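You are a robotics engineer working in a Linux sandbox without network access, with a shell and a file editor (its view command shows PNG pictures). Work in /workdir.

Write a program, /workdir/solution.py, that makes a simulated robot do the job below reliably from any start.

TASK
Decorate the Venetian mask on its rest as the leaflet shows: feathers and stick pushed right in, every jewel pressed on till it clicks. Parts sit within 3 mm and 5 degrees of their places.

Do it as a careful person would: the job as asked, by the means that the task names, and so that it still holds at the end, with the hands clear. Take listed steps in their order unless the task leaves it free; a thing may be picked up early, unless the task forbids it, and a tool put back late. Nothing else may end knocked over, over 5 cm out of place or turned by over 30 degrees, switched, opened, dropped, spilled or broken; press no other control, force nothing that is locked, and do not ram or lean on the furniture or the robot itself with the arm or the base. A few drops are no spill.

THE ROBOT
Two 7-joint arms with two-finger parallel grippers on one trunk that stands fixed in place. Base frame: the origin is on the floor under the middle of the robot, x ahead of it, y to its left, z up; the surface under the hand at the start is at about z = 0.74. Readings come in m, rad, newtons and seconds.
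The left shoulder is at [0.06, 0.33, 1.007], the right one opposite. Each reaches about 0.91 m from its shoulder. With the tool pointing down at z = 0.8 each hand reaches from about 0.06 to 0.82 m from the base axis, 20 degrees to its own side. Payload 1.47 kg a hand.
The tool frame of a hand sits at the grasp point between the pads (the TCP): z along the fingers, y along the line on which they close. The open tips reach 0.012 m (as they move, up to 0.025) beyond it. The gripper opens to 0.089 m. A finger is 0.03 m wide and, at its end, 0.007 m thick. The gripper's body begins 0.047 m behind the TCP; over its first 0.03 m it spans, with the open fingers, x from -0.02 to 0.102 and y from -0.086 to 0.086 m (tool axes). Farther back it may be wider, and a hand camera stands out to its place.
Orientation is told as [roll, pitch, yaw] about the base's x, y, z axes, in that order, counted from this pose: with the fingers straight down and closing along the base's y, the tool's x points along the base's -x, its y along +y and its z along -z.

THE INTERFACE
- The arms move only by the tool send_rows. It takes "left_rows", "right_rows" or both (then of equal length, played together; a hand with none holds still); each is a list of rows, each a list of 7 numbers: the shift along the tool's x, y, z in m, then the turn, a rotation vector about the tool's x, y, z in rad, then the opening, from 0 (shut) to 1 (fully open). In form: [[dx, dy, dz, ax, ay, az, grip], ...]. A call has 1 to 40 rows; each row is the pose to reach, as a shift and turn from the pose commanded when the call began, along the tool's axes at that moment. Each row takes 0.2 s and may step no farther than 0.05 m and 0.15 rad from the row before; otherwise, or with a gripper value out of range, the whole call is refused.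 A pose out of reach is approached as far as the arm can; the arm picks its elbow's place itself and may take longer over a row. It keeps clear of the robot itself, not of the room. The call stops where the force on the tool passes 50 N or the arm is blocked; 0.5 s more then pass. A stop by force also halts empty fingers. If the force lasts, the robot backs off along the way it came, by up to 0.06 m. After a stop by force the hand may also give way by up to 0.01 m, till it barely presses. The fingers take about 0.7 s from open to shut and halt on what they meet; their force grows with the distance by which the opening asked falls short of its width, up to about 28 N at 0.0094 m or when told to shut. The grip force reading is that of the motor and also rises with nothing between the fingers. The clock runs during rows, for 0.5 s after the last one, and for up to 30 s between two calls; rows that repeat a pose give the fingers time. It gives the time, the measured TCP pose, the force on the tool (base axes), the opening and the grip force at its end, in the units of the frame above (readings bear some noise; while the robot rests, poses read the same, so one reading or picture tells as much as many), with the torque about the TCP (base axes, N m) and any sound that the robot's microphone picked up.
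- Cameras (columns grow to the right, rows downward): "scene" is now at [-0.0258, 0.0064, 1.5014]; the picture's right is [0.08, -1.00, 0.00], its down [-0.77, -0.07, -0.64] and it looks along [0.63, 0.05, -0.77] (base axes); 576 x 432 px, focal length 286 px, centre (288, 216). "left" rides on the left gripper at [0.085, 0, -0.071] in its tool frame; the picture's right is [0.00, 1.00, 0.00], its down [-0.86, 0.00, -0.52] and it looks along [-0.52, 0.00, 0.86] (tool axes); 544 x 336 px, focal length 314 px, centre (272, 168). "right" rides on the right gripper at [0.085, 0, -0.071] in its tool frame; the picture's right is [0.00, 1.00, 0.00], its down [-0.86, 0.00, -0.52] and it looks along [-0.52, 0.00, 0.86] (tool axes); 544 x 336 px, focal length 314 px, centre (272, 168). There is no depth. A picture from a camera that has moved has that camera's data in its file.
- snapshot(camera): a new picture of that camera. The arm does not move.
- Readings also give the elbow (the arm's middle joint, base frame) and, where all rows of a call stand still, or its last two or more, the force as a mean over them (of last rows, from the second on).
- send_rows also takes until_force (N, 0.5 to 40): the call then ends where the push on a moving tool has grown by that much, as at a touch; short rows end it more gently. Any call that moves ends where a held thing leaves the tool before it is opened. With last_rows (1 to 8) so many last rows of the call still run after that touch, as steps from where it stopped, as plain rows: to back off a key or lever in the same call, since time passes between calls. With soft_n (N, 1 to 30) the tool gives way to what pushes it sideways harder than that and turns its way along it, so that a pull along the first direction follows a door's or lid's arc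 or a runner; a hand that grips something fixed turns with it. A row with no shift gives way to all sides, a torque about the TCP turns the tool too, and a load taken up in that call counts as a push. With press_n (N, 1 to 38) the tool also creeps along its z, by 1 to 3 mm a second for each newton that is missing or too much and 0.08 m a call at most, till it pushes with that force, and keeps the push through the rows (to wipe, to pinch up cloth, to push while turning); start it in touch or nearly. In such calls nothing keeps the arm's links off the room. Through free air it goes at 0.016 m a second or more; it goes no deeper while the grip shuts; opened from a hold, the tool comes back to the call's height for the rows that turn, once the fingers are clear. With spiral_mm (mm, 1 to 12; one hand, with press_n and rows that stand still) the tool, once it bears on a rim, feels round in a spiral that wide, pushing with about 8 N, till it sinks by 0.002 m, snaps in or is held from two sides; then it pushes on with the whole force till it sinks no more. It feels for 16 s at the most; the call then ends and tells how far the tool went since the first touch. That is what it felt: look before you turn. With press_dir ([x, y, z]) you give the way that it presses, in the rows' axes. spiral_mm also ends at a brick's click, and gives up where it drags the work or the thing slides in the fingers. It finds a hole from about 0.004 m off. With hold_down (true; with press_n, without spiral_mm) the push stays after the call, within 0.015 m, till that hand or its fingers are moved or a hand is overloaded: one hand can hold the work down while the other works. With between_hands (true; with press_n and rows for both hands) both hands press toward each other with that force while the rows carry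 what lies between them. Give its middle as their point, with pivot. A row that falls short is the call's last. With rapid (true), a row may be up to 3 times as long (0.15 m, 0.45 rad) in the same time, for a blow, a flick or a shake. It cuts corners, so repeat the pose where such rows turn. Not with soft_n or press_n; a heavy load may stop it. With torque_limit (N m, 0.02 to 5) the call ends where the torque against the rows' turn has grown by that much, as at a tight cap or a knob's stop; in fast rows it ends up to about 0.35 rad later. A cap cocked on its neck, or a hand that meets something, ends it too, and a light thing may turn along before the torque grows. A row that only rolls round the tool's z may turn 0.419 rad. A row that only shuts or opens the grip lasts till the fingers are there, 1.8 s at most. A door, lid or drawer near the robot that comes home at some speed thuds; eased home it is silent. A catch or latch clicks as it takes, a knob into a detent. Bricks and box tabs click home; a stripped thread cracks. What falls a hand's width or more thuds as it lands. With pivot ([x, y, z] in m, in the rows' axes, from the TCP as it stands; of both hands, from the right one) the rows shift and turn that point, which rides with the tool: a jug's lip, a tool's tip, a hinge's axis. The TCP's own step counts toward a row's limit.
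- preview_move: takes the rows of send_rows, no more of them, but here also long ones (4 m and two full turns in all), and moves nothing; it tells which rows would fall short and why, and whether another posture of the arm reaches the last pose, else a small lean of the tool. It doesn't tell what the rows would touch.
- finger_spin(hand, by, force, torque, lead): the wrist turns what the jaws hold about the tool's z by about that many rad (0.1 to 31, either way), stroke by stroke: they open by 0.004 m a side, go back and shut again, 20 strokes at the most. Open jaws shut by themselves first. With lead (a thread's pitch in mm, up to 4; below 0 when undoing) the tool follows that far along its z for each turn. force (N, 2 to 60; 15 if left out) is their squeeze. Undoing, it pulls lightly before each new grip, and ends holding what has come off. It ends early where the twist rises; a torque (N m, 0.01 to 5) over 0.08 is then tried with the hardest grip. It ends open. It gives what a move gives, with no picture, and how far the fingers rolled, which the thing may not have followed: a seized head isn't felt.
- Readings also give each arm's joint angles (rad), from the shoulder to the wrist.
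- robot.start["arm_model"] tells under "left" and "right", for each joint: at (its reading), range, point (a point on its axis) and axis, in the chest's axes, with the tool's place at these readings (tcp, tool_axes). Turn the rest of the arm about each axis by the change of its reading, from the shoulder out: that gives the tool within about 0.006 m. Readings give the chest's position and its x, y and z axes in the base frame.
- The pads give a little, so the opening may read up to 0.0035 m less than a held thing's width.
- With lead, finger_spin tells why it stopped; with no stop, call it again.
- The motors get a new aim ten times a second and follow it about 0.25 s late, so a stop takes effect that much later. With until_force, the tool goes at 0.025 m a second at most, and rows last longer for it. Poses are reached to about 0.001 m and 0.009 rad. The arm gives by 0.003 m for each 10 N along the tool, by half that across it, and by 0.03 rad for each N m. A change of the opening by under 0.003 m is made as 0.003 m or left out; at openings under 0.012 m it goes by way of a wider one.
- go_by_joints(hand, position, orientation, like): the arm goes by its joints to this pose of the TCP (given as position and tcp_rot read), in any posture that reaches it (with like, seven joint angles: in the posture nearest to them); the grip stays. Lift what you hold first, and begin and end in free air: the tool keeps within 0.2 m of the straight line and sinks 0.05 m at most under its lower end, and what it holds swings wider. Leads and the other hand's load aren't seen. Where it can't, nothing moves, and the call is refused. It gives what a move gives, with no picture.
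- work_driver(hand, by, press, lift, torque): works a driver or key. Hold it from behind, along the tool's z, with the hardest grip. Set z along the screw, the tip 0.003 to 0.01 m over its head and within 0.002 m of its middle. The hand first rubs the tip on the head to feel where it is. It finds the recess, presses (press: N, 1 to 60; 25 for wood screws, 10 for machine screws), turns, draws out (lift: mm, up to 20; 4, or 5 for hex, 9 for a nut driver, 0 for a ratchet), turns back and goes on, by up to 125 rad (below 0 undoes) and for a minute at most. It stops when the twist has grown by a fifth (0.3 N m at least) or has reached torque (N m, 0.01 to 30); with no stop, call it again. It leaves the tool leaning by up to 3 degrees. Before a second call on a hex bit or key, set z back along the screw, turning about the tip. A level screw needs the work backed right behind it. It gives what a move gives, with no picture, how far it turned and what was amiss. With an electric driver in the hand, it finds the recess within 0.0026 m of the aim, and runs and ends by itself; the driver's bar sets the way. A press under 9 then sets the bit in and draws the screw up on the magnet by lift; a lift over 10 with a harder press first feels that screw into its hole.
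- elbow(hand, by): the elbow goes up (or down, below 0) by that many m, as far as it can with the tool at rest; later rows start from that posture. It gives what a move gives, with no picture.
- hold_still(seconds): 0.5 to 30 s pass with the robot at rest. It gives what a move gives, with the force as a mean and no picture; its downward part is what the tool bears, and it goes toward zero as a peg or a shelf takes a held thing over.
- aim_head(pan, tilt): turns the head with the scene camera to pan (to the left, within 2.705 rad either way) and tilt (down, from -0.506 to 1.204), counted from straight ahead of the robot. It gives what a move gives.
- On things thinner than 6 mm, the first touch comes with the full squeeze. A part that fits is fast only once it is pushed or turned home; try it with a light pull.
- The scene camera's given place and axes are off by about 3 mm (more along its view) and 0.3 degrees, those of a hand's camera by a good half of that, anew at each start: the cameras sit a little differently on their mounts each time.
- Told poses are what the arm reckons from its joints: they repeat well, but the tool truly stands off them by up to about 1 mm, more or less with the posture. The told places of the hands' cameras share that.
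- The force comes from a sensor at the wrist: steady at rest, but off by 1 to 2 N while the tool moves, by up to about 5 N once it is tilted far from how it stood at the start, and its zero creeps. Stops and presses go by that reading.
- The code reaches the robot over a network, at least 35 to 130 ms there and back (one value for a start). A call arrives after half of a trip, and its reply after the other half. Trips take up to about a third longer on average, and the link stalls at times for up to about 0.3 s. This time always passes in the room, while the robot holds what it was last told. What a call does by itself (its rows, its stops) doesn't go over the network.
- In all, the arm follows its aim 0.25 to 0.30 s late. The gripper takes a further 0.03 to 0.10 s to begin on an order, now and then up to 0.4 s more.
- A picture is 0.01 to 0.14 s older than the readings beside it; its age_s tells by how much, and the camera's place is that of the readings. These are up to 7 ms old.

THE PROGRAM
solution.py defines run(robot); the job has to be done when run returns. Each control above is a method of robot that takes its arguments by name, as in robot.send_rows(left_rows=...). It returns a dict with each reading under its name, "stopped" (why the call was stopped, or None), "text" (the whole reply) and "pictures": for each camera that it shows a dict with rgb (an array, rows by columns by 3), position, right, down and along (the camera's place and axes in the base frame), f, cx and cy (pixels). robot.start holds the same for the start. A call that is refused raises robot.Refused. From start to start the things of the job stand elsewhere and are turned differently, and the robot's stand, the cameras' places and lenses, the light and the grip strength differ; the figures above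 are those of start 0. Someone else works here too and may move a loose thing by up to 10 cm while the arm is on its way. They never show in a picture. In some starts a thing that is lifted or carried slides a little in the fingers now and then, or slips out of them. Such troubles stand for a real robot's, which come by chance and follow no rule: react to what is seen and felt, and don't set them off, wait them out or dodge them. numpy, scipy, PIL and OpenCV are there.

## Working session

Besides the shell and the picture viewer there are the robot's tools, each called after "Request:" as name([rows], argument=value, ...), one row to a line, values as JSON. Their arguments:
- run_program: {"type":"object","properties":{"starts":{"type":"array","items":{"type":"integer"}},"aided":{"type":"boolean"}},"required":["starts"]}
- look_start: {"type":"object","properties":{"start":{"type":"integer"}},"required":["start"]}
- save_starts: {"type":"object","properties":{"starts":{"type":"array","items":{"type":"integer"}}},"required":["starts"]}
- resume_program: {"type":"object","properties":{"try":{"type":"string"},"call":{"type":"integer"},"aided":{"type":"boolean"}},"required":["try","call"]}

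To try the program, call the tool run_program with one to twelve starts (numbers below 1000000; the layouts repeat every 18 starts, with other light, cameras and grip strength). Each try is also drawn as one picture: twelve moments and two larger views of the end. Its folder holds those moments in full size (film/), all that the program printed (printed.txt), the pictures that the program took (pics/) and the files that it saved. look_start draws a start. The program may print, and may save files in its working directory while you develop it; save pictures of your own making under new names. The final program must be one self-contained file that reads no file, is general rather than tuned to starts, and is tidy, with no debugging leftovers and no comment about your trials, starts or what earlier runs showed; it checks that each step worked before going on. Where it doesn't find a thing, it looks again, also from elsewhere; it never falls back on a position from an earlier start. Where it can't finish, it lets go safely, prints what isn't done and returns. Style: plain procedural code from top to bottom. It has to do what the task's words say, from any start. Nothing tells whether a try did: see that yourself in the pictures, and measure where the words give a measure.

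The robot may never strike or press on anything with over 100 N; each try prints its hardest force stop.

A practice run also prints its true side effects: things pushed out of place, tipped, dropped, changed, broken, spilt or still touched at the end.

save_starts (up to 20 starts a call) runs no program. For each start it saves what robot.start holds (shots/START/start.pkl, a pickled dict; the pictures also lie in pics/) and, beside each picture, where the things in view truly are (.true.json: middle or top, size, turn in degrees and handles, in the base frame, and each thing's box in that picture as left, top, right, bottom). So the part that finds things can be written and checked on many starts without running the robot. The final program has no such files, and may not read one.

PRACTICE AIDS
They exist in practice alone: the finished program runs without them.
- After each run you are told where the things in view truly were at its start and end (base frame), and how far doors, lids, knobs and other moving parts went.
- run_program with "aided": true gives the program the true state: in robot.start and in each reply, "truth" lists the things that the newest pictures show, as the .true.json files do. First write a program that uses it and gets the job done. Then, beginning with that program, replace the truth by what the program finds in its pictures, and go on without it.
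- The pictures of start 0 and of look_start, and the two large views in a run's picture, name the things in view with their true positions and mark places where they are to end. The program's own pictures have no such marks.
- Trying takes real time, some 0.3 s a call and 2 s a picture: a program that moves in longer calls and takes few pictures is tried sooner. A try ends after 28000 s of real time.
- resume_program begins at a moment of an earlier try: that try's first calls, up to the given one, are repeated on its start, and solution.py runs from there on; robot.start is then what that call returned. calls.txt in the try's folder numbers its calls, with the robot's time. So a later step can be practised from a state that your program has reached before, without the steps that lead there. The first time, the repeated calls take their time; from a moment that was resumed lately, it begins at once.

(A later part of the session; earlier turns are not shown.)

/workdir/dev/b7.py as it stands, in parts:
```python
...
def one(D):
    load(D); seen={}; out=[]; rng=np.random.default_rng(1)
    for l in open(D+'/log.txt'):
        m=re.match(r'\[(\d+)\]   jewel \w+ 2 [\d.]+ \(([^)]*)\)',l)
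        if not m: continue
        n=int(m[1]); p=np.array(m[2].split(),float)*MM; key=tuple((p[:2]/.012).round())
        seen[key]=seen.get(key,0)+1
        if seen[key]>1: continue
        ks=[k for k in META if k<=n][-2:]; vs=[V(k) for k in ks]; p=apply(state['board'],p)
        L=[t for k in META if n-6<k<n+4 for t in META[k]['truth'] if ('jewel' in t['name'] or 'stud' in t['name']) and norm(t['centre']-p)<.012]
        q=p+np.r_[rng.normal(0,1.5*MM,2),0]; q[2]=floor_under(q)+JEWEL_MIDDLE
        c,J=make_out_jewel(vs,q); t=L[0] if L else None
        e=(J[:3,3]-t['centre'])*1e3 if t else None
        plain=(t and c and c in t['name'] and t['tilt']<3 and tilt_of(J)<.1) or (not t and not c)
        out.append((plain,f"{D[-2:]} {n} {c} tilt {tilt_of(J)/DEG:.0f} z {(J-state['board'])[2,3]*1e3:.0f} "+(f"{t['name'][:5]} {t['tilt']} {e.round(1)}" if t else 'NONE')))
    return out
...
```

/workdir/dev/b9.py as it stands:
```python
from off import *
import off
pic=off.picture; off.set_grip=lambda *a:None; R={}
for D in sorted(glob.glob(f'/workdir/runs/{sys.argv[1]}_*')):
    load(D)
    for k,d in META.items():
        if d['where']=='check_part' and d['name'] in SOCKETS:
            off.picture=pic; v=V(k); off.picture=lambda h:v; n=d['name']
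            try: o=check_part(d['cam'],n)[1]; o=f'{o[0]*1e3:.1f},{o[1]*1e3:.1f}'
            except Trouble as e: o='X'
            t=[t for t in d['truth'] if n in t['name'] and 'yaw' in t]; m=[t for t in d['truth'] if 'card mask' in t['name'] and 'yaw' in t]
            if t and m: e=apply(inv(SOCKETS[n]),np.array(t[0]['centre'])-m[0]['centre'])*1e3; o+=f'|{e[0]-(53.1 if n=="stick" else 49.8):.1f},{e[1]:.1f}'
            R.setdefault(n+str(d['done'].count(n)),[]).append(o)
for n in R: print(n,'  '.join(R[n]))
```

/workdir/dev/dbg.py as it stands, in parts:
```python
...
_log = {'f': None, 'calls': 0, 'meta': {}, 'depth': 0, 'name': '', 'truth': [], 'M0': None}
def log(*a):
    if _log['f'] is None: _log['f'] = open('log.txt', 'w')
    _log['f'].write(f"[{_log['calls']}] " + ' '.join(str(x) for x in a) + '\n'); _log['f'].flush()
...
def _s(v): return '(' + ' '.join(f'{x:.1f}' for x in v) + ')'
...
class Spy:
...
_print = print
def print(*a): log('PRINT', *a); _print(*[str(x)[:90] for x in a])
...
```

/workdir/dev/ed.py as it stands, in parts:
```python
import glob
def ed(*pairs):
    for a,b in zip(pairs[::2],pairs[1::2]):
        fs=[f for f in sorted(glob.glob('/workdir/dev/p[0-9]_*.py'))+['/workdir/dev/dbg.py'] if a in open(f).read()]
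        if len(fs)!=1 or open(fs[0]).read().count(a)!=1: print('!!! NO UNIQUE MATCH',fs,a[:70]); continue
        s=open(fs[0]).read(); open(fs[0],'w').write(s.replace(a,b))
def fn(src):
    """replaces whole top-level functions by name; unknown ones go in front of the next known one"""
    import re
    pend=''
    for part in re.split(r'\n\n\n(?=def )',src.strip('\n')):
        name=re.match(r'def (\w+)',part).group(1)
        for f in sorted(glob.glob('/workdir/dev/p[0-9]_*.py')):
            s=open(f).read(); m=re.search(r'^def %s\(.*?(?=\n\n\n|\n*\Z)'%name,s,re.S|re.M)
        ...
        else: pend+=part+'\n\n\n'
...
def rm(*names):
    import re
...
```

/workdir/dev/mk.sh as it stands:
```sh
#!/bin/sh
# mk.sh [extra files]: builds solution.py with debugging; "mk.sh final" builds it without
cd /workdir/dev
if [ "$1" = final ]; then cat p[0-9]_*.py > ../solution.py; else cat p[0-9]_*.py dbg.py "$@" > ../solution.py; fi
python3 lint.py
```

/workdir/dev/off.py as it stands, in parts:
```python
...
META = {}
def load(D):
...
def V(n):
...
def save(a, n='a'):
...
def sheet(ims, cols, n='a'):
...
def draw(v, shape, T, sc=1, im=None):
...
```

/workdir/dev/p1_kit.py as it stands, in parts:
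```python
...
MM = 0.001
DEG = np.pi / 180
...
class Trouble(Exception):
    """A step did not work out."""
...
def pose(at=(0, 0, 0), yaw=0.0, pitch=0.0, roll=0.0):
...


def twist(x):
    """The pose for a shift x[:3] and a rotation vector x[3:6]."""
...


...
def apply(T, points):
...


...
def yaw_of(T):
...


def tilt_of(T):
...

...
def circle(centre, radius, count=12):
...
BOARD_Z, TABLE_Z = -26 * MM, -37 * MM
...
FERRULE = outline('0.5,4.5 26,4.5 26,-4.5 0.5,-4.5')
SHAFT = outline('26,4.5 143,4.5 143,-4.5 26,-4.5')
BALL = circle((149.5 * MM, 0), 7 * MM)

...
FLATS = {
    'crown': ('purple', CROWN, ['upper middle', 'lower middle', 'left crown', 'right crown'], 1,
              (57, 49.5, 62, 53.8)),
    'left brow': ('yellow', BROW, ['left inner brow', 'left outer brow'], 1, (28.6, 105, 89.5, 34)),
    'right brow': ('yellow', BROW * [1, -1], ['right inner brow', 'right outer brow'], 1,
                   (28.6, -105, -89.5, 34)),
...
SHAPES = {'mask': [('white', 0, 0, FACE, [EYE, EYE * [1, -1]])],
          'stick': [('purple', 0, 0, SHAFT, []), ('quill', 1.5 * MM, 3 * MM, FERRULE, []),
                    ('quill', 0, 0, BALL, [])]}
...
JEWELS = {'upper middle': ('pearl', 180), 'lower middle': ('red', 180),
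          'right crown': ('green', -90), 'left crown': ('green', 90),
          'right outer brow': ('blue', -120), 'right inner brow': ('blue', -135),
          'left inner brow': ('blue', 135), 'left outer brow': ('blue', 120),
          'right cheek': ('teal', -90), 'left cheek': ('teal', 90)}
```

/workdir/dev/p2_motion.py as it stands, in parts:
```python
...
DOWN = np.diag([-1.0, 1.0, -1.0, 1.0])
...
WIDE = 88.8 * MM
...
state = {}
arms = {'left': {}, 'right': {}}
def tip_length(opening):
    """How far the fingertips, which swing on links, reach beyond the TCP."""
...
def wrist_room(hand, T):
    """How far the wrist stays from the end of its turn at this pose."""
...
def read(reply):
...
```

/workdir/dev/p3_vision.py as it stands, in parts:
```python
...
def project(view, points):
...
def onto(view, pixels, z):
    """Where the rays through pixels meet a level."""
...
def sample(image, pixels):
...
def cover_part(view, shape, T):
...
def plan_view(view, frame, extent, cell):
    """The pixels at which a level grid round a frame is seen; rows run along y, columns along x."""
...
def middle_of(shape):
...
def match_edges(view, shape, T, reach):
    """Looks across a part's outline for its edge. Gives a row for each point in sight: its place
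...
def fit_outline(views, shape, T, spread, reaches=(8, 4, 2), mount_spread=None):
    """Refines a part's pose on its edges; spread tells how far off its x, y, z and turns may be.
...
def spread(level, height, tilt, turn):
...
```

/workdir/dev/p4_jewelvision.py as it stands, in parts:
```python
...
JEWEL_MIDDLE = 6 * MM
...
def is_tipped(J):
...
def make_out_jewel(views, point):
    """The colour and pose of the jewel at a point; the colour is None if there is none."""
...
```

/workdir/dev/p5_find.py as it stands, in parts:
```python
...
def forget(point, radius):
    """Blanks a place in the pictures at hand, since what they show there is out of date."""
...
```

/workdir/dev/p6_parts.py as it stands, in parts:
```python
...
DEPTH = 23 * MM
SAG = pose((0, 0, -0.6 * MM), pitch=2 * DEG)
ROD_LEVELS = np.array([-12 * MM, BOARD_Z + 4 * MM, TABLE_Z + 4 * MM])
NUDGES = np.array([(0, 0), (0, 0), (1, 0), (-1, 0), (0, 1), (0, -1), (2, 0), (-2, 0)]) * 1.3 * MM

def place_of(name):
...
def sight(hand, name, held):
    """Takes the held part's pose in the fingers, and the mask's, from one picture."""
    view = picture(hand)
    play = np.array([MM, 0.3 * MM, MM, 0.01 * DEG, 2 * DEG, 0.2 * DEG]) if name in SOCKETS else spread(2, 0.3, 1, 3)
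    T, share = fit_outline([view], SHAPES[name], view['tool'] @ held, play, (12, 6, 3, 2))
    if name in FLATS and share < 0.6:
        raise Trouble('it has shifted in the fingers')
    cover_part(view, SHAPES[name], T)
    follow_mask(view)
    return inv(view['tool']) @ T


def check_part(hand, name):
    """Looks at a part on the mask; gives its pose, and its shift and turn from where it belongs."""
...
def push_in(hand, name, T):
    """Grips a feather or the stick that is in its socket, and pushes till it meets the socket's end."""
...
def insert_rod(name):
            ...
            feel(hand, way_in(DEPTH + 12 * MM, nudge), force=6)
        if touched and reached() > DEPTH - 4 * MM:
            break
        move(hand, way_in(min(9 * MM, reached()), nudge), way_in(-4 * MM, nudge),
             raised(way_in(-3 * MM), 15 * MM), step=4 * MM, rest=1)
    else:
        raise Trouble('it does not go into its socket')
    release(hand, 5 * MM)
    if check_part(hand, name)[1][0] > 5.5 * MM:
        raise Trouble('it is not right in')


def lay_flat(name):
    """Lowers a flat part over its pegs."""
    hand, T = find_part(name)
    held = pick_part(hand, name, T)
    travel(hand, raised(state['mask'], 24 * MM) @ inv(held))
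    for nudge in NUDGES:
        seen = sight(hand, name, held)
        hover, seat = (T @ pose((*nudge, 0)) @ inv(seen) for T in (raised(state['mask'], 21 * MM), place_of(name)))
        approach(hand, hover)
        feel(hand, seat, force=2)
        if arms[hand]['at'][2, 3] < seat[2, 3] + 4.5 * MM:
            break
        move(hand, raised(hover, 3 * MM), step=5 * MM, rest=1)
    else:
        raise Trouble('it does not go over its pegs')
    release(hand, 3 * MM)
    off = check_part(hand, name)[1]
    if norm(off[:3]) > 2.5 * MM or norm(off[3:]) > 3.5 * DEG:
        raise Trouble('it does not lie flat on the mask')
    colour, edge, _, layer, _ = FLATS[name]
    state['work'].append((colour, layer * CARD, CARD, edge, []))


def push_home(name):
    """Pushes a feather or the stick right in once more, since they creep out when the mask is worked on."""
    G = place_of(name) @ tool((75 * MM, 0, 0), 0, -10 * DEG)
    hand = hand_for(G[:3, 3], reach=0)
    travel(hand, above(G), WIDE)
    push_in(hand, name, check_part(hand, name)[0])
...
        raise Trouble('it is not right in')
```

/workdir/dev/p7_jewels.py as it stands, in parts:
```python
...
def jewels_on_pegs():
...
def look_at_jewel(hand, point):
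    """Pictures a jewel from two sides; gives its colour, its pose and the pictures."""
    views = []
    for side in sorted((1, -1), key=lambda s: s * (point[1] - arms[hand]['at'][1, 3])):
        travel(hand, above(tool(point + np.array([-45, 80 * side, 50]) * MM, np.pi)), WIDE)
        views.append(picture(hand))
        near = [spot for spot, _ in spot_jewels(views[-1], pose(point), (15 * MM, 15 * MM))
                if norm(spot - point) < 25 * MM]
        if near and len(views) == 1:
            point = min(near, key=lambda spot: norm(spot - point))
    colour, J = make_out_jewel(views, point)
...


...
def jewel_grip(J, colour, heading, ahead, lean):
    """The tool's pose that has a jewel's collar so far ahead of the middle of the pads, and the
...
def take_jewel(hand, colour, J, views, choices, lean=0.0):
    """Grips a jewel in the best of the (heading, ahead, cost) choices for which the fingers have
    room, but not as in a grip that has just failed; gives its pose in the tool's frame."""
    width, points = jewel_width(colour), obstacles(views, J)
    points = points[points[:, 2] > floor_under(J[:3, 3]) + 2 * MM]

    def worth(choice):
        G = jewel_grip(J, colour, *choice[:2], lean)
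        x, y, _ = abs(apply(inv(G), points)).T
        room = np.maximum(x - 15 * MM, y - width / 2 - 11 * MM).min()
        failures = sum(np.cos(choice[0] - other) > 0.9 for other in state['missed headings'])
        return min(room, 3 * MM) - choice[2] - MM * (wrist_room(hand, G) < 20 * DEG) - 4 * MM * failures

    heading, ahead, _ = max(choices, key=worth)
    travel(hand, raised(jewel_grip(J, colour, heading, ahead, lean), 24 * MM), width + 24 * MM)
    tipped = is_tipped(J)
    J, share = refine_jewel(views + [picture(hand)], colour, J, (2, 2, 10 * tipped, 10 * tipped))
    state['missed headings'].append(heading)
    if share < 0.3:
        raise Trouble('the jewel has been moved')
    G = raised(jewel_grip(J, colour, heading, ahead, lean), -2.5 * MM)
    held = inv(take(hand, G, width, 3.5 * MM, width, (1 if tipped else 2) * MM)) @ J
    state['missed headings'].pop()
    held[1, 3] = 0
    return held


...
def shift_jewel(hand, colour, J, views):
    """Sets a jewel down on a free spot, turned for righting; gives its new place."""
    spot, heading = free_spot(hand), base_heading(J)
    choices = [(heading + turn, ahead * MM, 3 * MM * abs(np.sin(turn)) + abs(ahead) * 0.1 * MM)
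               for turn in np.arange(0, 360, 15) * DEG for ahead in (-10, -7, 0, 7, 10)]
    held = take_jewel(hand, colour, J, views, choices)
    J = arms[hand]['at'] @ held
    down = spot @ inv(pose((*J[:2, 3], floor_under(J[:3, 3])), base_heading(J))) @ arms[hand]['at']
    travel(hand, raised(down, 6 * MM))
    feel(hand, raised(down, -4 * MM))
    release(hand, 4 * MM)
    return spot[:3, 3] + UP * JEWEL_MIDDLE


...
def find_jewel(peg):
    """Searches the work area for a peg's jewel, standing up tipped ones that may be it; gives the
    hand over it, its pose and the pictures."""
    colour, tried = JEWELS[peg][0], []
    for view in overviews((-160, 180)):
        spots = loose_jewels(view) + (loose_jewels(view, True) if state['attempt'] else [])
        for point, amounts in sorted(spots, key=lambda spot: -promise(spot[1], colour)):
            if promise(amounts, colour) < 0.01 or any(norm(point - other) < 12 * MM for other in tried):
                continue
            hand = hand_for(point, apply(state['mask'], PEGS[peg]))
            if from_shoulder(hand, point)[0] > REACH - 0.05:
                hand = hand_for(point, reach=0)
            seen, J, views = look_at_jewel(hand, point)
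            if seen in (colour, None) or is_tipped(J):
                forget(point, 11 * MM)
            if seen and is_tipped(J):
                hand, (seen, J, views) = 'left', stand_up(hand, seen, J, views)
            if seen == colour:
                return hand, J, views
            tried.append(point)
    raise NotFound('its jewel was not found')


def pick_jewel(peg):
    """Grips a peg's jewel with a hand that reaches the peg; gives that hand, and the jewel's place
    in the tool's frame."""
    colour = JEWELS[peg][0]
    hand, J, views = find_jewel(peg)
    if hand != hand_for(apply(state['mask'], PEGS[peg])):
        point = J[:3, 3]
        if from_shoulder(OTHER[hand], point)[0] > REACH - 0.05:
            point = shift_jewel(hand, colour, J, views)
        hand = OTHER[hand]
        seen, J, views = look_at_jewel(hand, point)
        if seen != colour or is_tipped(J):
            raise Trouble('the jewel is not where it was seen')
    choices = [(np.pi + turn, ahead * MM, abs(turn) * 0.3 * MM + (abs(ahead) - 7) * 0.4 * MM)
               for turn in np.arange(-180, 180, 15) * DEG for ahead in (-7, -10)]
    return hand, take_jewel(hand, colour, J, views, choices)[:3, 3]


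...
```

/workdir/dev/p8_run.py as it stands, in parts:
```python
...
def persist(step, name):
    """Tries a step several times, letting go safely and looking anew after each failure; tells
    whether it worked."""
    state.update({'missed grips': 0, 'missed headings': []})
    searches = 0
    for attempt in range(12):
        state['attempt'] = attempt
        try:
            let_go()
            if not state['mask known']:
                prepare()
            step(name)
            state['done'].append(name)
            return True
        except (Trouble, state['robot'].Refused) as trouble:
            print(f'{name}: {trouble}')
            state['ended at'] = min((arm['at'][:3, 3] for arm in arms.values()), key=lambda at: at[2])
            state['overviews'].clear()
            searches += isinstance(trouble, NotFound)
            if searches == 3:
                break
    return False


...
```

```bash
cd /workdir/dev; cat > c30.py <<'EOF'
from off import *
import re
R={}
for D in sorted(glob.glob('/workdir/runs/023_*')):
    load(D); L=open(D+'/log.txt').read().split('\n'); first=set()
    for k,d in META.items():
        n=d['name']
        if d['where']!='sight' or n not in FLATS: continue
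        g=lambda key:[l for l in L if l.startswith(f'[{k}]   fit {key}')]
        if not g('work'): continue
        P=lambda l:(lambda p:pose(p[:3]*MM,*(p[:2:-1]*DEG)))(np.array(l.split('(')[1][:-1].split(),float))
        T,M=P(g(n)[-1]),P(g('work')[-1]); key=n.replace(' brow',' yellow').replace(' frill',' pink')
        t=[t for t in d['truth'] if key in t['name']]
        mv=[l for l in L if l.startswith(f'[{k+2}]     mv')][0]; at=np.array(mv.split('(')[1].split(')')[0].split(),float)
        v=V(k); tcp=(inv(d['board'])@v['tool'])[:3,3]*1e3
        mid=middle_of(SHAPES[n])[0]; e=(apply(d['board']@T,mid)-t[0]['centre'])[:2]*1e3 if t else [np.nan]*2
        end=apply(T,mid)*1e3+at-tcp-apply(M,mid)*1e3
        R.setdefault(n,{}).setdefault(D[-2:],[]).append((e,M[:2,3]*1e3,end,float(g(n)[-1].split(' (')[0].split()[-1]),(yaw_of(T)-yaw_of(M))/DEG))
for n in R:
    f=[r[0] for r in R[n].values()]
    print(n,'part err',np.nanmean([x[0] for x in f],0),np.nanstd([x[0] for x in f],0),'mask',np.mean([x[1] for x in f],0),np.std([x[1] for x in f],0),'share',min(x[3] for x in f),np.mean([x[3] for x in f]).round(2))
    print('   ok z',[round(float(r[-1][2][2]),1) for r in R[n].values()])
    for s,r in R[n].items():
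        if len(r)>1: print('   ',s,' '.join(f'({x[2][0]:.1f} {x[2][1]:.1f} {x[2][2]:.1f})' for x in r),'err',np.mean([x[0] for x in r],0).round(1),'M',r[0][1])
EOF
python3 c30.py
```

```text
crown part err [ 0.2  -0.08] [0.65 0.43] mask [-0.08  0.62] [0.24 0.43] share 0.86 0.87
   ok z [6.3, 6.1, 6.9, 6.6, 7.5, 8.6, 7.2, 7.2, 6.7, 7.0, 7.5, 7.1]
    60 (-0.2 0.4 14.4) (-0.5 0.5 16.3) (1.4 0.4 8.6) err [0.8 0.1] M [0.1 1.4]
    70 (-0.8 0.7 6.7) (-0.2 0.2 8.6) (1.1 -0.3 8.7) (-1.5 -0.2 9.2) (0.5 0.8 17.5) (-0.0 -1.1 17.1) (2.1 0.4 18.8) (-2.6 0.1 18.3) (0.4 0.1 7.1) err [ 0.1 -0.4] M [-0.4  0.2]
left brow part err [-0.29  0.06] [0.46 0.44] mask [0.17 0.71] [0.37 0.33] share 0.94 0.96
   ok z [5.7, 7.0, 5.7, 5.4, 5.2, 6.7, 5.4, 5.4, 6.5, 5.0, 5.7, 5.8]
right brow part err [-0.42  0.15] [0.59 0.5 ] mask [-0.07  0.58] [0.37 0.3 ] share 0.88 0.95
   ok z [6.2, 5.6, 5.5, 5.2, 6.0, 5.0, 5.7, 5.3, 5.0, 5.9, 6.3, 5.9]
left frill part err [0.53 0.01] [0.62 0.43] mask [0.42 0.58] [0.43 0.34] share 0.7 0.78
   ok z [5.9, 5.6, 5.1, 5.1, 5.7, 8.6, 5.5, 5.6, 6.9, 5.4, 4.7, 5.7]
    59 (-0.0 0.2 12.6) (0.1 0.5 12.5) (1.4 -0.1 13.9) (-1.5 -0.2 5.7) err [ 0.1 -0. ] M [-0.   0.5]
    67 (0.1 0.1 11.9) (-0.4 -0.2 5.4) err [0.6 1.1] M [0.1 0.5]
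right frill part err [ 0.38 -0.09] [0.5  0.36] mask [0.3  0.61] [0.42 0.43] share 0.75 0.78
   ok z [7.0, 6.0, 5.6, 5.7, 6.2, 4.9, 6.2, 5.6, 5.9, 6.8, 5.7, 6.0]
    54 (-0.0 -0.6 12.0) (0.1 -0.3 7.0) err [ 1.1 -0.3] M [0.7 1.2]
    58 (-0.0 -0.3 13.1) (-0.2 -0.1 13.0) (1.3 0.3 14.4) (-0.7 -0.3 5.7) err [-0.3  0.4] M [0.5 0.9]
    70 (0.0 -0.5 11.9) (-0.1 -0.1 12.1) (1.2 -0.0 12.3) (-0.9 -0.0 11.8) (0.2 1.4 13.2) (0.2 -1.4 6.0) err [ 1.  -0.8] M [0.3 0.9]
petal part err [-0.27  0.08] [0.61 0.35] mask [0.18 0.65] [0.28 0.38] share 0.62 0.73
   ok z [9.7, 9.9, 9.5, 9.7, 9.5, 9.3, 9.7, 9.1, 9.1, 9.9, 9.7, 9.5]
    59 (0.2 0.3 16.6) (0.0 -0.1 15.4) (1.2 -0.4 16.3) (-1.0 0.0 9.5) err [-1.1 -0.3] M [ 0.1 -0. ]
    60 (0.3 -0.4 16.5) (-0.5 0.2 15.2) (1.4 0.2 16.7) (-0.7 0.2 9.3) err [-0.7  0.4] M [0.4 1. ]
    67 (0.1 0.4 15.8) (-0.1 -0.1 16.1) (1.8 -0.5 17.1) (-1.2 -0.1 9.9) err [-0.9  0.4] M [-0.   0.7]
```

```bash
cd /workdir/runs/023_start65; ls film; python3 -c "
from PIL import Image
im=Image.open('film.png'); print(im.size); w,h=im.size
im.crop((0,int(h*.55),w,h)).save('/workdir/pics/m1.png')"; ls /workdir/pics | grep -i leaf; cd /workdir/dev; python3 b9.py 023 | cut -c1-420; awk '/BEFORE PUSH/,0' ../runs/023_start65/log.txt | grep -E "STEP|mv|CHECK|take" | cut -c1-110
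```

```text
00_0s.png
01_31s.png
02_65s.png
03_108s.png
04_154s.png
05_217s.png
06_337s.png
07_468s.png
08_617s.png
09_723s.png
10_825s.png
11_913s.png
(1280, 1000)
purple feather0 2.4,0.4|1.3,0.5  2.4,0.6|1.3,0.5  2.4,0.1|0.7,-0.4  2.8,0.6|0.4,1.0  2.7,-0.6|0.7,-0.4  2.8,0.4|0.4,1.0  2.6,0.3|0.7,-0.4  2.6,0.2|0.7,-0.4  2.5,0.1|1.3,0.5  2.6,0.2|0.7,-0.4  3.0,-0.5|0.7,-0.4  2.2,0.1|0.7,-0.4
orange feather0 2.8,-0.1|1.4,0.0  2.6,-0.3|1.4,-1.0  2.3,-0.3|0.4,-1.0  2.9,-0.1|0.4,0.0  2.9,-0.4|0.4,-1.0  2.7,-0.4|0.4,-1.0  2.7,-0.4|0.4,-1.0  3.0,0.1|0.4,0.0  2.3,0.3|0.4,0.0  2.6,-0.4|1.4,-1.0  2.7,0.2|0.4,0.0  2.4,-0.2|0.4,-1.0
teal feather0 2.6,-0.5|1.3,-0.5  2.6,0.5|0.7,0.4  2.4,-0.7|1.3,-0.5  2.6,-0.7|1.0,-1.8  2.3,-1.3|0.4,-1.0  2.3,-0.9|1.0,-1.8  2.3,-0.5|1.3,-0.5  2.5,-0.9|0.4,-1.0  2.3,0.1|0.7,0.4  2.6,-0.2|1.3,-0.5  2.6,-0.5|0.4,-1.0  2.4,-0.7|0.4,-1.0
stick0 -0.3,-0.5|0.9,-0.5  -0.8,0.6|1.4,0.4  -0.5,-0.8|0.1,0.1  -1.1,-0.3|0.6,0.9  -0.6,-0.4|0.1,0.1  -0.8,-0.3|0.1,0.1  -0.4,-0.3|0.6,0.9  -0.5,-0.6|0.1,0.1  -0.7,-0.1|0.6,0.9  -0.7,-0.4|0.1,0.1  -0.8,-0.2|0.6,0.9  -0.6,-0.3|0.6,0.9
purple feather1 2.7,2.9|1.8,1.3  1.6,2.7|1.0,1.8  2.3,1.0|2.4,2.1  1.8,1.7|1.0,1.8  3.0,0.1|1.8,1.3  2.2,0.3|0.4,1.0  2.4,1.7|1.8,1.3  1.4,1.7|1.0,1.8  2.8,0.7|2.1,-0.1  1.8,0.4|0.4,1.0  2.6,-0.5|1.8,1.3  2.1,-0.8|0.4,1.0  2.7,0.6|1.8,1.3  2.0,0.6|1.0,1.8  1.9,0.2|1.8,1.3  1.8,0.3|1.0,1.8  3.2,-0.9|2.1,-0.1  2.0,-1.1|0.7,-0.4  2.7,2.0|1.0,1.8  2.2,1.6|1.0,1.8  2.8,0.3|1.8,1.3  2.0,0.2|1.0,1.8  3.3,-0.4|2.6,0.7  1.8,0
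orange feather1 2.6,0.7|1.4,0.0  2.0,0.5|1.4,0.0  2.3,-1.1|1.4,-1.0  2.7,-1.1|2.4,-1.0  2.0,-0.6|2.4,0.0  1.2,-0.3|0.4,-1.0  1.6,-0.2|1.4,0.0  0.9,0.3|0.4,0.0  2.0,0.4|1.4,0.0  1.7,0.9|1.4,0.0  3.2,-1.8|1.4,-1.0  2.1,-1.4|0.4,-1.0  2.6,-0.8|1.4,0.0  2.3,-0.6|1.4,0.0  1.9,-0.6|1.4,0.0  1.6,-0.6|0.4,0.0  2.4,-0.1|2.4,0.0  1.7,0.3|0.4,1.0  3.0,0.3|1.4,0.0  2.3,0.4|0.4,0.0  2.5,0.1|1.4,1.0  1.9,0.1|0.4,1.0  3.3,-1.3|2.4,
teal feather1 1.9,-0.2|1.3,-0.5  1.7,-0.3|1.3,-0.5  2.7,0.6|1.3,-0.5  2.4,0.9|0.7,0.4  2.7,-0.3|1.8,-1.3  1.9,-0.6|1.0,-1.8  2.2,-0.6|1.3,-0.5  1.7,-0.5|0.4,-1.0  2.7,-0.1|1.8,-1.3  2.4,-0.3|0.4,-1.0  3.2,-0.8|1.8,-1.3  2.5,-0.8|1.0,-1.8  2.6,-0.7|1.3,-0.5  2.9,-0.5|1.8,-1.3  2.7,-1.3|1.8,-1.3  2.4,-1.3|0.4,-1.0  2.6,0.3|1.3,-0.5  3.6,-0.1|2.1,0.1  2.7,0.8|0.7,0.4  2.5,1.1|0.7,0.4  2.6,-0.4|1.3,-0.5  2.1,-0.6|-0.1,-0
stick1 -0.3,-1.3|5.4,-0.9  -5.3,-1.2|0.9,-0.5  -2.1,1.4|5.0,0.5  -4.9,2.4|1.4,0.4  0.1,-0.1|6.2,-1.4  -4.7,-0.4|1.2,-1.8  -2.9,1.0|4.5,-0.4  -5.3,1.3|0.9,-0.5  -1.5,0.2|4.5,-0.4  -4.1,0.4|0.9,-0.5  -1.9,1.1|4.5,-0.4  -5.0,0.6|0.9,-0.5  -2.0,-0.3|5.0,0.5  -5.2,0.1|0.9,-0.5  -2.0,0.0|5.0,0.5  -5.0,0.2|1.4,0.4  -3.1,1.3|3.7,0.2  -5.7,1.6|0.6,0.9  -0.8,-0.6|5.4,-0.9  -4.8,-1.1|0.9,-0.5  -3.1,2.4|3.7,0.2  -5.8,3.2|0.6,0.9
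[458]   CHECK purple feather (3.2 -0.9 0.0 0.0 0.3 -0.4)
[461]     mv l 2.5 (121.9 91.3 5.3) F (0.1 -0.1 -0.1) w 40.8 
[462]   take left (122.1 91.2 6.4 -0.1 -7.7 33.5) off (0.4 0.1 0.4) w 28.8 28.8 15.7
[463]     mv l 2.5 (118.9 89.5 6.8) F (0.9 0.3 -0.1) w 28.8 T
[467]   CHECK purple feather (2.0 -1.1 0.0 0.0 -0.0 -0.7)
[467] STEP orange feather t 843.6 cpu 19
[470]   CHECK orange feather (2.4 -0.1 0.0 -0.0 -0.0 0.6)
[473]     mv r 2.5 (146.9 0.8 6.3) F (-0.5 -0.4 0.1) w 40.8 
[474]   take right (146.8 0.6 6.0 -0.3 -7.9 0.9) off (-0.1 0.6 -0.1) w 28.8 28.8 15.9
[475]     mv r 2.5 (145.2 0.5 6.3) F (-0.6 -0.4 0.1) w 28.8 T
[479]   CHECK orange feather (1.7 0.3 0.0 0.0 -0.1 0.8)
[479] STEP teal feather t 870.9 cpu 19
[481]   CHECK teal feather (2.6 0.3 0.0 -0.0 0.3 0.6)
[484]     mv r 2.5 (119.3 -90.5 5.9) F (-0.8 0.0 0.2) w 40.8 
[485]   take right (119.3 -90.8 5.8 0.2 -7.4 -33.7) off (0.0 -0.3 -0.2) w 28.8 28.8 15.4
[486]     mv r 2.5 (118.9 -90.1 6.3) F (-0.6 -0.2 0.8) w 28.8 T
[490]   CHECK teal feather (3.6 -0.1 0.0 -0.0 0.3 0.2)
[490] STEP stick t 889.1 cpu 19
[492]   CHECK stick (-3.1 1.3 -0.0 -0.0 0.1 1.2)
[495]     mv r 2.5 (-101.1 -131.8 5.4) F (-0.7 0.0 0.2) w 20.4 
[496]   take right (-101.3 -131.7 5.4 0.2 2.3 -147.3) off (0.2 -0.1 -0.5) w 8.5 8.8 21.2
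[497]     mv r 2.5 (-98.4 -130.4 5.4) F (-0.9 -0.2 -0.1) w 8.8 T
[501]   CHECK stick (-5.7 1.6 0.0 -0.0 0.3 1.4)
```

View /workdir/pics/m1.png

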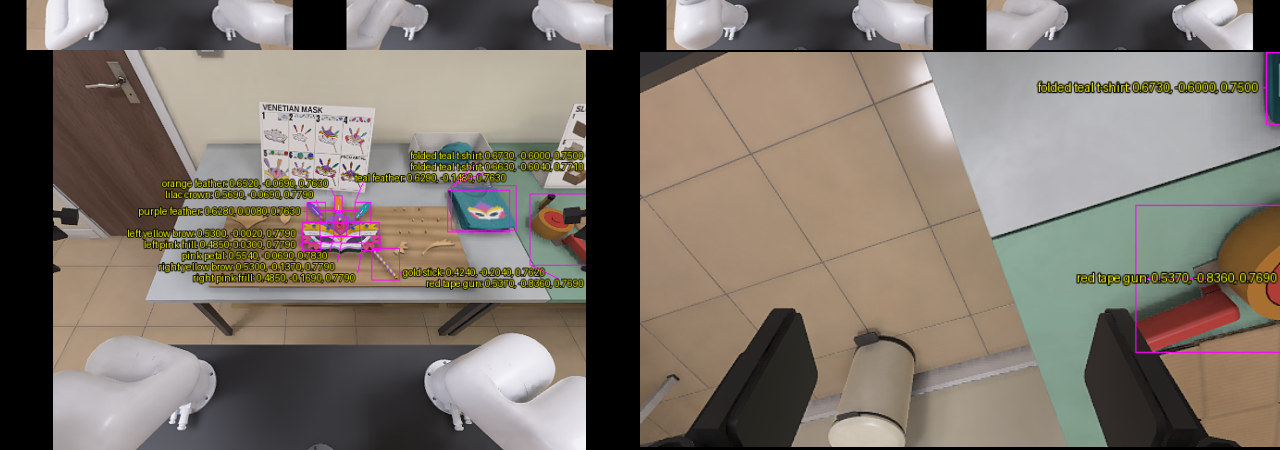

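```bash
cd /workdir/dev; cat > c31.py <<'EOF'
from off import *
load('023_start65'); ims=[]
ks=[k for k,d in META.items() if d['name']=='stick' and d['where'] in('check_part','look_at_part')]
for k in (ks[0],ks[2],ks[-1]):
    v=V(k); t=[t for t in META[k]['truth'] if 'gold stick' in t['name']][0]; print(k,t['size'] if 'size' in t else t)
    F=pose(t['centre'],(t['yaw']+90)*DEG,t['tilt']*DEG); g,p=plan_view(v,F,(.09,.015),.2*MM); im=np.clip(sample(v['rgb'],p)*1.2,0,255).astype(np.uint8)
    for x in range(-80,81,10): cv2.line(im,(450+5*x,0),(450+5*x,14 if x else 30),(0,255,0))
    ims.append(im)
ks=[k for k,d in META.items() if d['name']=='teal feather' and d['where'] in('check_part','look_at_part')]
for k in (ks[0],ks[2],ks[-2]):
    v=V(k); t=[t for t in META[k]['truth'] if 'teal feather' in t['name']][0]; print(k,t['size'] if 'size' in t else t)
    F=pose(t['centre'],(t['yaw']+90)*DEG,t['tilt']*DEG); g,p=plan_view(v,F,(.09,.015),.2*MM); im=np.clip(sample(v['rgb'],p)*1.2,0,255).astype(np.uint8)
    for x in range(-80,81,10): cv2.line(im,(450+5*x,0),(450+5*x,14 if x else 30),(0,255,0))
    ims.append(im)
sheet(ims,1)
EOF
python3 c31.py
```

```text
100 [0.014, 0.152, 0.014]
116 [0.014, 0.152, 0.014]
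501 [0.014, 0.152, 0.014]
79 [0.029, 0.146, 0.008]
96 [0.029, 0.146, 0.008]
481 [0.029, 0.146, 0.008]
```

View /workdir/pics/a.png

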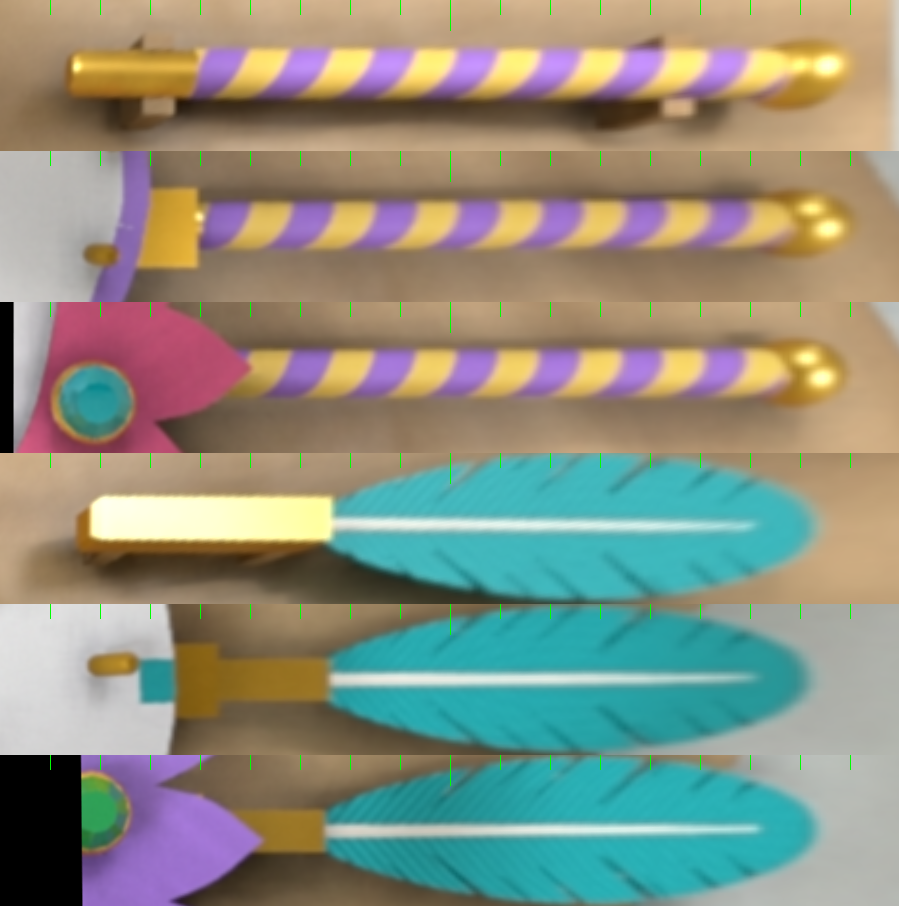

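```bash
cd /workdir/dev; cat > /tmp/e6.py <<'EOF'
import sys; sys.path.insert(0,'/workdir/dev')
from ed import *
ed("BALL = circle((149.5 * MM, 0), 7 * MM)","BALL = circle((145 * MM, 0), np.array([10, 7]) * MM)  # As it looks from over the shaft.",
"SAG = pose((0, 0, -0.6 * MM), pitch=2 * DEG)","SAG = pose((MM, 0, -0.6 * MM), pitch=2 * DEG)",
"NUDGES = np.array([(0, 0), (0, 0), (1, 0), (-1, 0), (0, 1), (0, -1), (2, 0), (-2, 0)]) * 1.3 * MM",
"NUDGES = np.array([(0, 0), (-1, 0), (1, 0), (0, -1), (0, 1), (-2, 0), (2, 0), (-1, -1), (-1, 1)]) * 1.1 * MM",
"check_part(hand, name)[1][0] > 5.5 * MM","check_part(hand, name)[1][0] > 4 * MM",
"seat[2, 3] + 4.5 * MM","seat[2, 3] + (7 if name == 'crown' else 5) * MM",
"if name in FLATS and share < 0.6:","if name in FLATS and share < 0.5:",
'''        x, y, _ = abs(apply(inv(G), points)).T
        room = np.maximum(x - 15 * MM, y - width / 2 - 11 * MM).min()
        failures = sum(np.cos(choice[0] - other) > 0.9 for other in state['missed headings'])
        return min(room, 3 * MM) - choice[2] - MM * (wrist_room(hand, G) < 20 * DEG) - 4 * MM * failures
''','''        x, y, z = apply(inv(G), points).T
        finger = np.interp((tip_length(width) - z) / MM, (10, 12, 26, 30), (7.5, 12.5, 12.5, 22)) * MM
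        room = np.maximum(abs(x) - 15 * MM, abs(y) - width / 2 - 3.5 * MM - finger).min()
        failures = sum(np.cos(heading - h) > 0.9 and abs(ahead) <= abs(a) for h, a in state['bad grips'])
        return 2 * min(room, 3 * MM) - cost - MM * (wrist_room(hand, G) < 20 * DEG) - 5 * MM * failures
''',
'''        G = jewel_grip(J, colour, *choice[:2], lean)
''','''        heading, ahead, cost = choice
        G = jewel_grip(J, colour, heading, ahead, lean)
''',
"state['missed headings'].append(heading)","state['bad grips'].append((heading, ahead))",
"state['missed headings'].pop()","state['bad grips'].pop()",
"'missed headings': []","'bad grips': []",
"if share < 0.3:\n        raise Trouble('the jewel has","if share < 0.2:\n        raise Trouble('the jewel has",
"for ahead in (-10, -7, 0, 7, 10)]","for ahead in (-14.5, -12, -9, -6, 0, 6, 9, 12, 14.5)]",
"abs(ahead) * 0.1 * MM)","ahead ** 2 * 0.015 * MM)",
"for ahead in (-7, -10)]","for ahead in (-7, -10, -12)]",
'''            if seen in (colour, None) or is_tipped(J):
                forget(point, 11 * MM)
            if seen and is_tipped(J):
''','''            to_be_righted = seen in (colour, 'pearl') and is_tipped(J)
            if seen in (colour, None) or to_be_righted:
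                forget(point, 11 * MM)
            if to_be_righted:
''',
'''    push_in(hand, name, check_part(hand, name)[0])
    if check_part(hand, name)[1][0] > 4.5 * MM:
''','''    T = check_part(hand, name)[0]
    for _ in range(3):
        push_in(hand, name, T)
        T, off = check_part(hand, name)
        if off[0] < 1.4 * MM:
            break
    if off[0] > 2.8 * MM:
''')
EOF
python3 /tmp/e6.py; python3 b9.py 023 | grep stick | cut -c1-460; OMP_NUM_THREADS=1 python3 b8.py 022 | grep -v "48 254"; cd ../runs; for s in 54 70; do grep -B3 -A12 "PRINT.*slipped" 023_start$s/log.txt | grep -E "mv|take|PRINT" | cut -c1-150; grep -A40 "PRINT.*slipped" 023_start$s/log.txt | grep -m1 -B3 take | cut -c1-100; done; cat 023*/log.txt | grep -E "jewel \w+ 2" | awk '{print $5,$3,$14,$(NF-1),$NF, $(NF-4),$(NF-3)}' | sort -n | head -14 | tr '\n' ';'
```

```text
stick0 -1.4,-0.5|0.9,-0.5  -1.7,0.5|1.4,0.4  -1.3,-0.8|0.1,0.1  -1.5,-0.3|0.6,0.9  -1.6,-0.4|0.1,0.1  -1.5,-0.3|0.1,0.1  -1.4,-0.3|0.6,0.9  -1.4,-0.6|0.1,0.1  -1.3,-0.1|0.6,0.9  -1.5,-0.4|0.1,0.1  -1.5,-0.2|0.6,0.9  -1.5,-0.3|0.6,0.9
stick1 1.8,-1.3|5.4,-0.9  -2.1,-1.2|0.9,-0.5  -0.3,1.5|5.0,0.5  -3.2,2.4|1.4,0.4  1.1,-0.1|6.2,-1.4  -2.4,-0.4|1.2,-1.8  -0.8,1.1|4.5,-0.4  -3.4,1.3|0.9,-0.5  -0.2,0.1|4.5,-0.4  -2.3,0.4|0.9,-0.5  -0.8,1.1|4.5,-0.4  -2.3,0.7|0.9,-0.5  -0.2,-0.3|5.0,0.5  -3.0,0.1|0.9,-0.5  0.2,-0.0|5.0,0.5  -2.0,0.3|1.4,0.4  -2.0,1.3|3.7,0.2  -3.1,1.7|0.6,0.9  0.5,-0.6|5.4,-0.9  -1.8,-1.1|0.9,-0.5  0.1,2.5|3.7,0.2  -3.0,3.3|0.6,0.9  0.8,-0.4|5.4,-0.9  -3.7,0.2|0.4,-1.3
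69 same
41 215 orange feather [ 1.2  0.  -0.  -0.  -0.   0.1] z -12.0 0.4s
46 66 purple feather [ 0.7 -0.1  0.  -0.  -0.  -0.1] z -12.0 0.3s
[149]     mv l 2.5 (-7.7 372.5 5.8) F (-0.2 0.0 -0.2) w 44.5 
[150]   take left (-7.4 372.5 5.8 0.2 -0.4 89.7) off (0.2 0.0 0.7) w 34.0 33.9 16.5
[152]     mv l  (-8.4 372.7 57.6) F (-0.3 -0.2 -0.4) w 27.2 stopped in row 4 (left hand): the held thing left the tool; the commanded pose is now the 
[152] PRINT left brow: it slipped out of the fingers
[160]     mv l 2.5 (-10.1 375.5 5.2) F (0.0 -0.1 -0.2) w 44.0 
[161]   take left (-9.8 375.5 5.2 0.2 -0.3 91.7) off (0.1 0.2 0.1) w 34.0 33.9 15.9
[158]   fit left brow 2 0.97 (-34.5 269.3 -14.2 0.2 0.1 2.2)
[158]   fit left brow 1 0.96 (-34.5 269.3 -14.2 0.2 0.1 2.2)
[160]     mv l 2.5 (-10.1 375.5 5.2) F (0.0 -0.1 -0.2) w 44.0 
[161]   take left (-9.8 375.5 5.2 0.2 -0.3 91.7) off (0.1 0.2 0.1) w 34.0 33.9 15.9
[46]     mv r 2.5 (128.9 -243.4 12.9) F (0.1 -0.1 0.5) w 17.6 
[47]   take right (129.5 -242.7 13.2 -0.2 -15.1 -90.0) off (0.8 0.2 0.5) w 8.0 8.0 27.2
[49]     mv r  (129.4 -242.4 58.3) F (0.1 -0.2 0.2) w 0.0 stopped in row 3 (right hand): the held thing left the tool; the commanded pose is now the m
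[49] PRINT purple feather: it slipped out of the fingers
[57]     mv r 2.5 (130.0 -242.4 12.8) F (0.2 0.0 0.4) w 18.4 
[58]   take right (130.2 -242.1 12.8 -0.1 -15.0 -90.2) off (0.4 -0.0 0.1) w 8.0 8.0 27.1
[55]   fit purple feather 2 0.94 (130.0 -205.9 -12.1 0.0 -0.2 -90.2)
[55]   fit purple feather 1 0.97 (130.0 -206.5 -12.0 -0.0 -0.0 -90.3)
[57]     mv r 2.5 (130.0 -242.4 12.8) F (0.2 0.0 0.4) w 18.4 
[58]   take right (130.2 -242.1 12.8 -0.1 -15.0 -90.2) off (0.4 -0.0 0.1) w 8.0 8.0 27.1
0.00 pearl 0 white T0 (9.9 -153.9;0.00 pearl 102 green T0 (161.4 -33.5;0.00 pearl 108 white T0 (11.8 30.5;0.00 red 100 green T0 (161.9 -32.5;0.00 red 94 white T0 (12.3 30.7;0.03 pearl 0 az 0 0.7) tilt;0.09 green 0 green T0 (-0.8 4.8;0.23 red 117 j T0 26.7 1.5);0.24 pearl 105 j T0 24.9 0.9);0.24 red 81 j T0 2.2 1.2);0.31 pearl 85 j T0 1.0 3.8);0.38 pearl 121 j T0 -12.1 3.0);0.39 red 116 j T0 -10.9 2.2);0.55 blue 0 blue T0 (0.6 -0.1;
```

```bash
cd /workdir/dev; sed -i "s/26,4.5 143,4.5 143,-4.5 26,-4.5/26,4.5 135.5,4.5 135.5,-4.5 26,-4.5/" p1_kit.py; python3 b9.py 023 | grep stick | cut -c1-460; OMP_NUM_THREADS=1 python3 b8.py 022 | grep -v "48 254"; cd ../runs; grep -A3 "jewel green 2 0.09" 023*/log.txt | cut -c1-150;  grep -E "jewel \w+ 2 0.[23]" 023*/log.txt | cut -c1-90
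```

```text
stick0 -1.4,-0.5|0.9,-0.5  -1.7,0.5|1.4,0.4  -1.3,-0.8|0.1,0.1  -1.5,-0.3|0.6,0.9  -1.6,-0.4|0.1,0.1  -1.5,-0.3|0.1,0.1  -1.4,-0.3|0.6,0.9  -1.4,-0.6|0.1,0.1  -1.3,-0.1|0.6,0.9  -1.5,-0.4|0.1,0.1  -1.5,-0.2|0.6,0.9  -1.5,-0.3|0.6,0.9
stick1 1.8,-1.3|5.4,-0.9  -2.1,-1.2|0.9,-0.5  -0.3,1.5|5.0,0.5  -3.2,2.4|1.4,0.4  1.1,-0.1|6.2,-1.4  -2.4,-0.4|1.2,-1.8  -0.8,1.1|4.5,-0.4  -3.4,1.3|0.9,-0.5  -0.2,0.1|4.5,-0.4  -2.3,0.4|0.9,-0.5  -0.8,1.1|4.5,-0.4  -2.3,0.7|0.9,-0.5  -0.2,-0.3|5.0,0.5  -3.0,0.1|0.9,-0.5  0.2,-0.0|5.0,0.5  -2.0,0.3|1.4,0.4  -2.0,1.3|3.7,0.2  -3.1,1.7|0.6,0.9  0.5,-0.6|5.4,-0.9  -1.8,-1.1|0.9,-0.5  0.1,2.5|3.7,0.2  -3.0,3.3|0.6,0.9  0.8,-0.4|5.4,-0.9  -3.7,0.2|0.4,-1.3
69 same
41 215 orange feather [ 1.2  0.  -0.  -0.  -0.   0.1] z -12.0 0.4s
46 66 purple feather [ 0.7 -0.1  0.  -0.  -0.  -0.1] z -12.0 0.5s
023_start61/log.txt:[353]   jewel green 2 0.09 (-188.7 123.9 -28.5) moved (0.5 -0.6 0.6) tilt 0 az 0 err (-0.8 4.8 -7.8) green T0
023_start61/log.txt-[357]   jewel teal 2 0.75 (-212.8 306.7 -30.1) moved (0.0 -0.0 -0.5) tilt 0 az 0 err (0.9 -0.4 1.6) teal  T0
023_start61/log.txt-[374]   jewel green 2 0.72 (-187.2 119.5 -19.2) moved (-0.0 -0.0 -0.8) tilt 0 az 0 err (0.6 0.4 1.4) green T0
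023_start61/log.txt-[377]   jewel green 3 0.73 (-187.2 119.4 -19.3) moved (0.0 -0.1 -0.0) tilt 0 az 0 err (0.6 0.3 1.4) green T0
023_start57/log.txt:[234]   jewel pearl 2 0.31 (69.9 62.7 -15.2) moved (0.1 -0.2 2.5) tilt
023_start57/log.txt:[234]   jewel red 2 0.24 (69.5 63.9 -17.8) moved (-0.3 1.0 1.5) tilt 8
023_start61/log.txt:[275]   jewel pearl 2 0.24 (60.7 48.7 -18.7) moved (2.5 -0.4 0.4) tilt
023_start61/log.txt:[275]   jewel red 2 0.23 (59.3 50.5 -18.1) moved (1.3 0.6 0.4) tilt 11
023_start70/log.txt:[338]   jewel pearl 2 0.38 (62.2 49.7 -16.2) moved (1.6 -0.2 1.5) tilt
023_start70/log.txt:[338]   jewel red 2 0.39 (61.3 50.9 -17.1) moved (1.7 0.6 0.7) tilt 11
```

```bash
cd /workdir/dev; cat > /tmp/e7.py <<'EOF'
import sys; sys.path.insert(0,'/workdir/dev')
from ed import *
ed('''    colour, J = make_out_jewel(views, point)
    return (colour if all(norm(J[:3, 3] - other) > 9 * MM for other in jewels_on_pegs()) else None), J, views
''','''    levels = state['board'][2, 3] + JEWEL_MIDDLE + np.array([BOARD_Z, TABLE_Z])
    for level in (point[2], *levels[abs(levels - point[2]) > 3 * MM]):
        colour, J = make_out_jewel(views, onto(views[0], project(views[0], point), level))
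        if colour and all(norm(J[:3, 3] - other) > 9 * MM for other in jewels_on_pegs()):
            return colour, J, views
    return None, J, views
''')
EOF
python3 /tmp/e7.py; cat > x3.py <<'EOF'

# chaos: opens the fingers part way through a carry
_log.update(limit=1650, dropped=set(), rng=None)
_getattr = Spy.__getattr__
def _chaos(s, n):
    g = _getattr(s, n)
    if n != 'send_rows': return g
    def c(**k):
        if _log['rng'] is None: _log['rng'] = np.random.default_rng(int(np.sum(s.start['pictures']['scene']['rgb'], dtype=np.int64)))
        h = 'left' if 'left_rows' in k else 'right'; rows = k[h + '_rows']; name = _log['name']
        if len(k) == 1 and arms[h]['taken'] is not None and norm(rows[-1][:2]) > .05 and tilt_of(arms[h]['aim'] @ twist(rows[-1]) @ DOWN) < .5 and name not in _log['dropped']:
            _log['dropped'].add(name)
            if _log['rng'].random() < (P_JEWEL if name in JEWELS else P_PART):
                i = int(_log['rng'].integers(0, max(1, len(rows) - 3)))
                rows = rows[:i] + [r[:6] + [min(1, (arms[h]['opening'] + .012) / WIDE)] for r in rows[i:i + 2]]
                r = g(**{h + '_rows': rows}); r['stopped'] = 'the held thing left the tool'
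                log('CHAOS', name, _s((r[h + '_position'] - state['board'][:3, 3]) * 1e3))
                return r
        return g(**k)
    return c
Spy.__getattr__ = _chaos
P_PART, P_JEWEL = .3, .3
def print(*a):
    log('PRINT', *a)
    if a[0] == 'FAILED': _print(*a)
EOF
cat > c32.py <<'EOF'
from off import *
ims=[]
for s in (65,57,54,70):
    load(f'023_start{s}'); k=[k for k,d in META.items() if d['name']=='stick' and d['where']=='check_part'][-1]
    v=V(k); T=place_of('stick'); cover_part(v,state['work'],state['mask']); T=fit_outline([v],SHAPES['stick'],T,spread(3,.1,.5,2),(12,8,4,2,2))[0]
    im=draw(v,SHAPES['stick'],T,6); r=match_edges(v,SHAPES['stick'],T,4)
    for p in r[r[:,7]>.2]: cv2.circle(im,tuple(np.int32((p[3:5]+.5)*6)),1,(0,0,255),-1)
    x,y=np.int32(project(v,apply(T,(.14,0,0)))*6); ims.append(im[max(0,y-110):y+110,x-110:x+110])
sheet(ims,4)
EOF
python3 c32.py; ./mk.sh x3.py
```

```text
1599 lines
```

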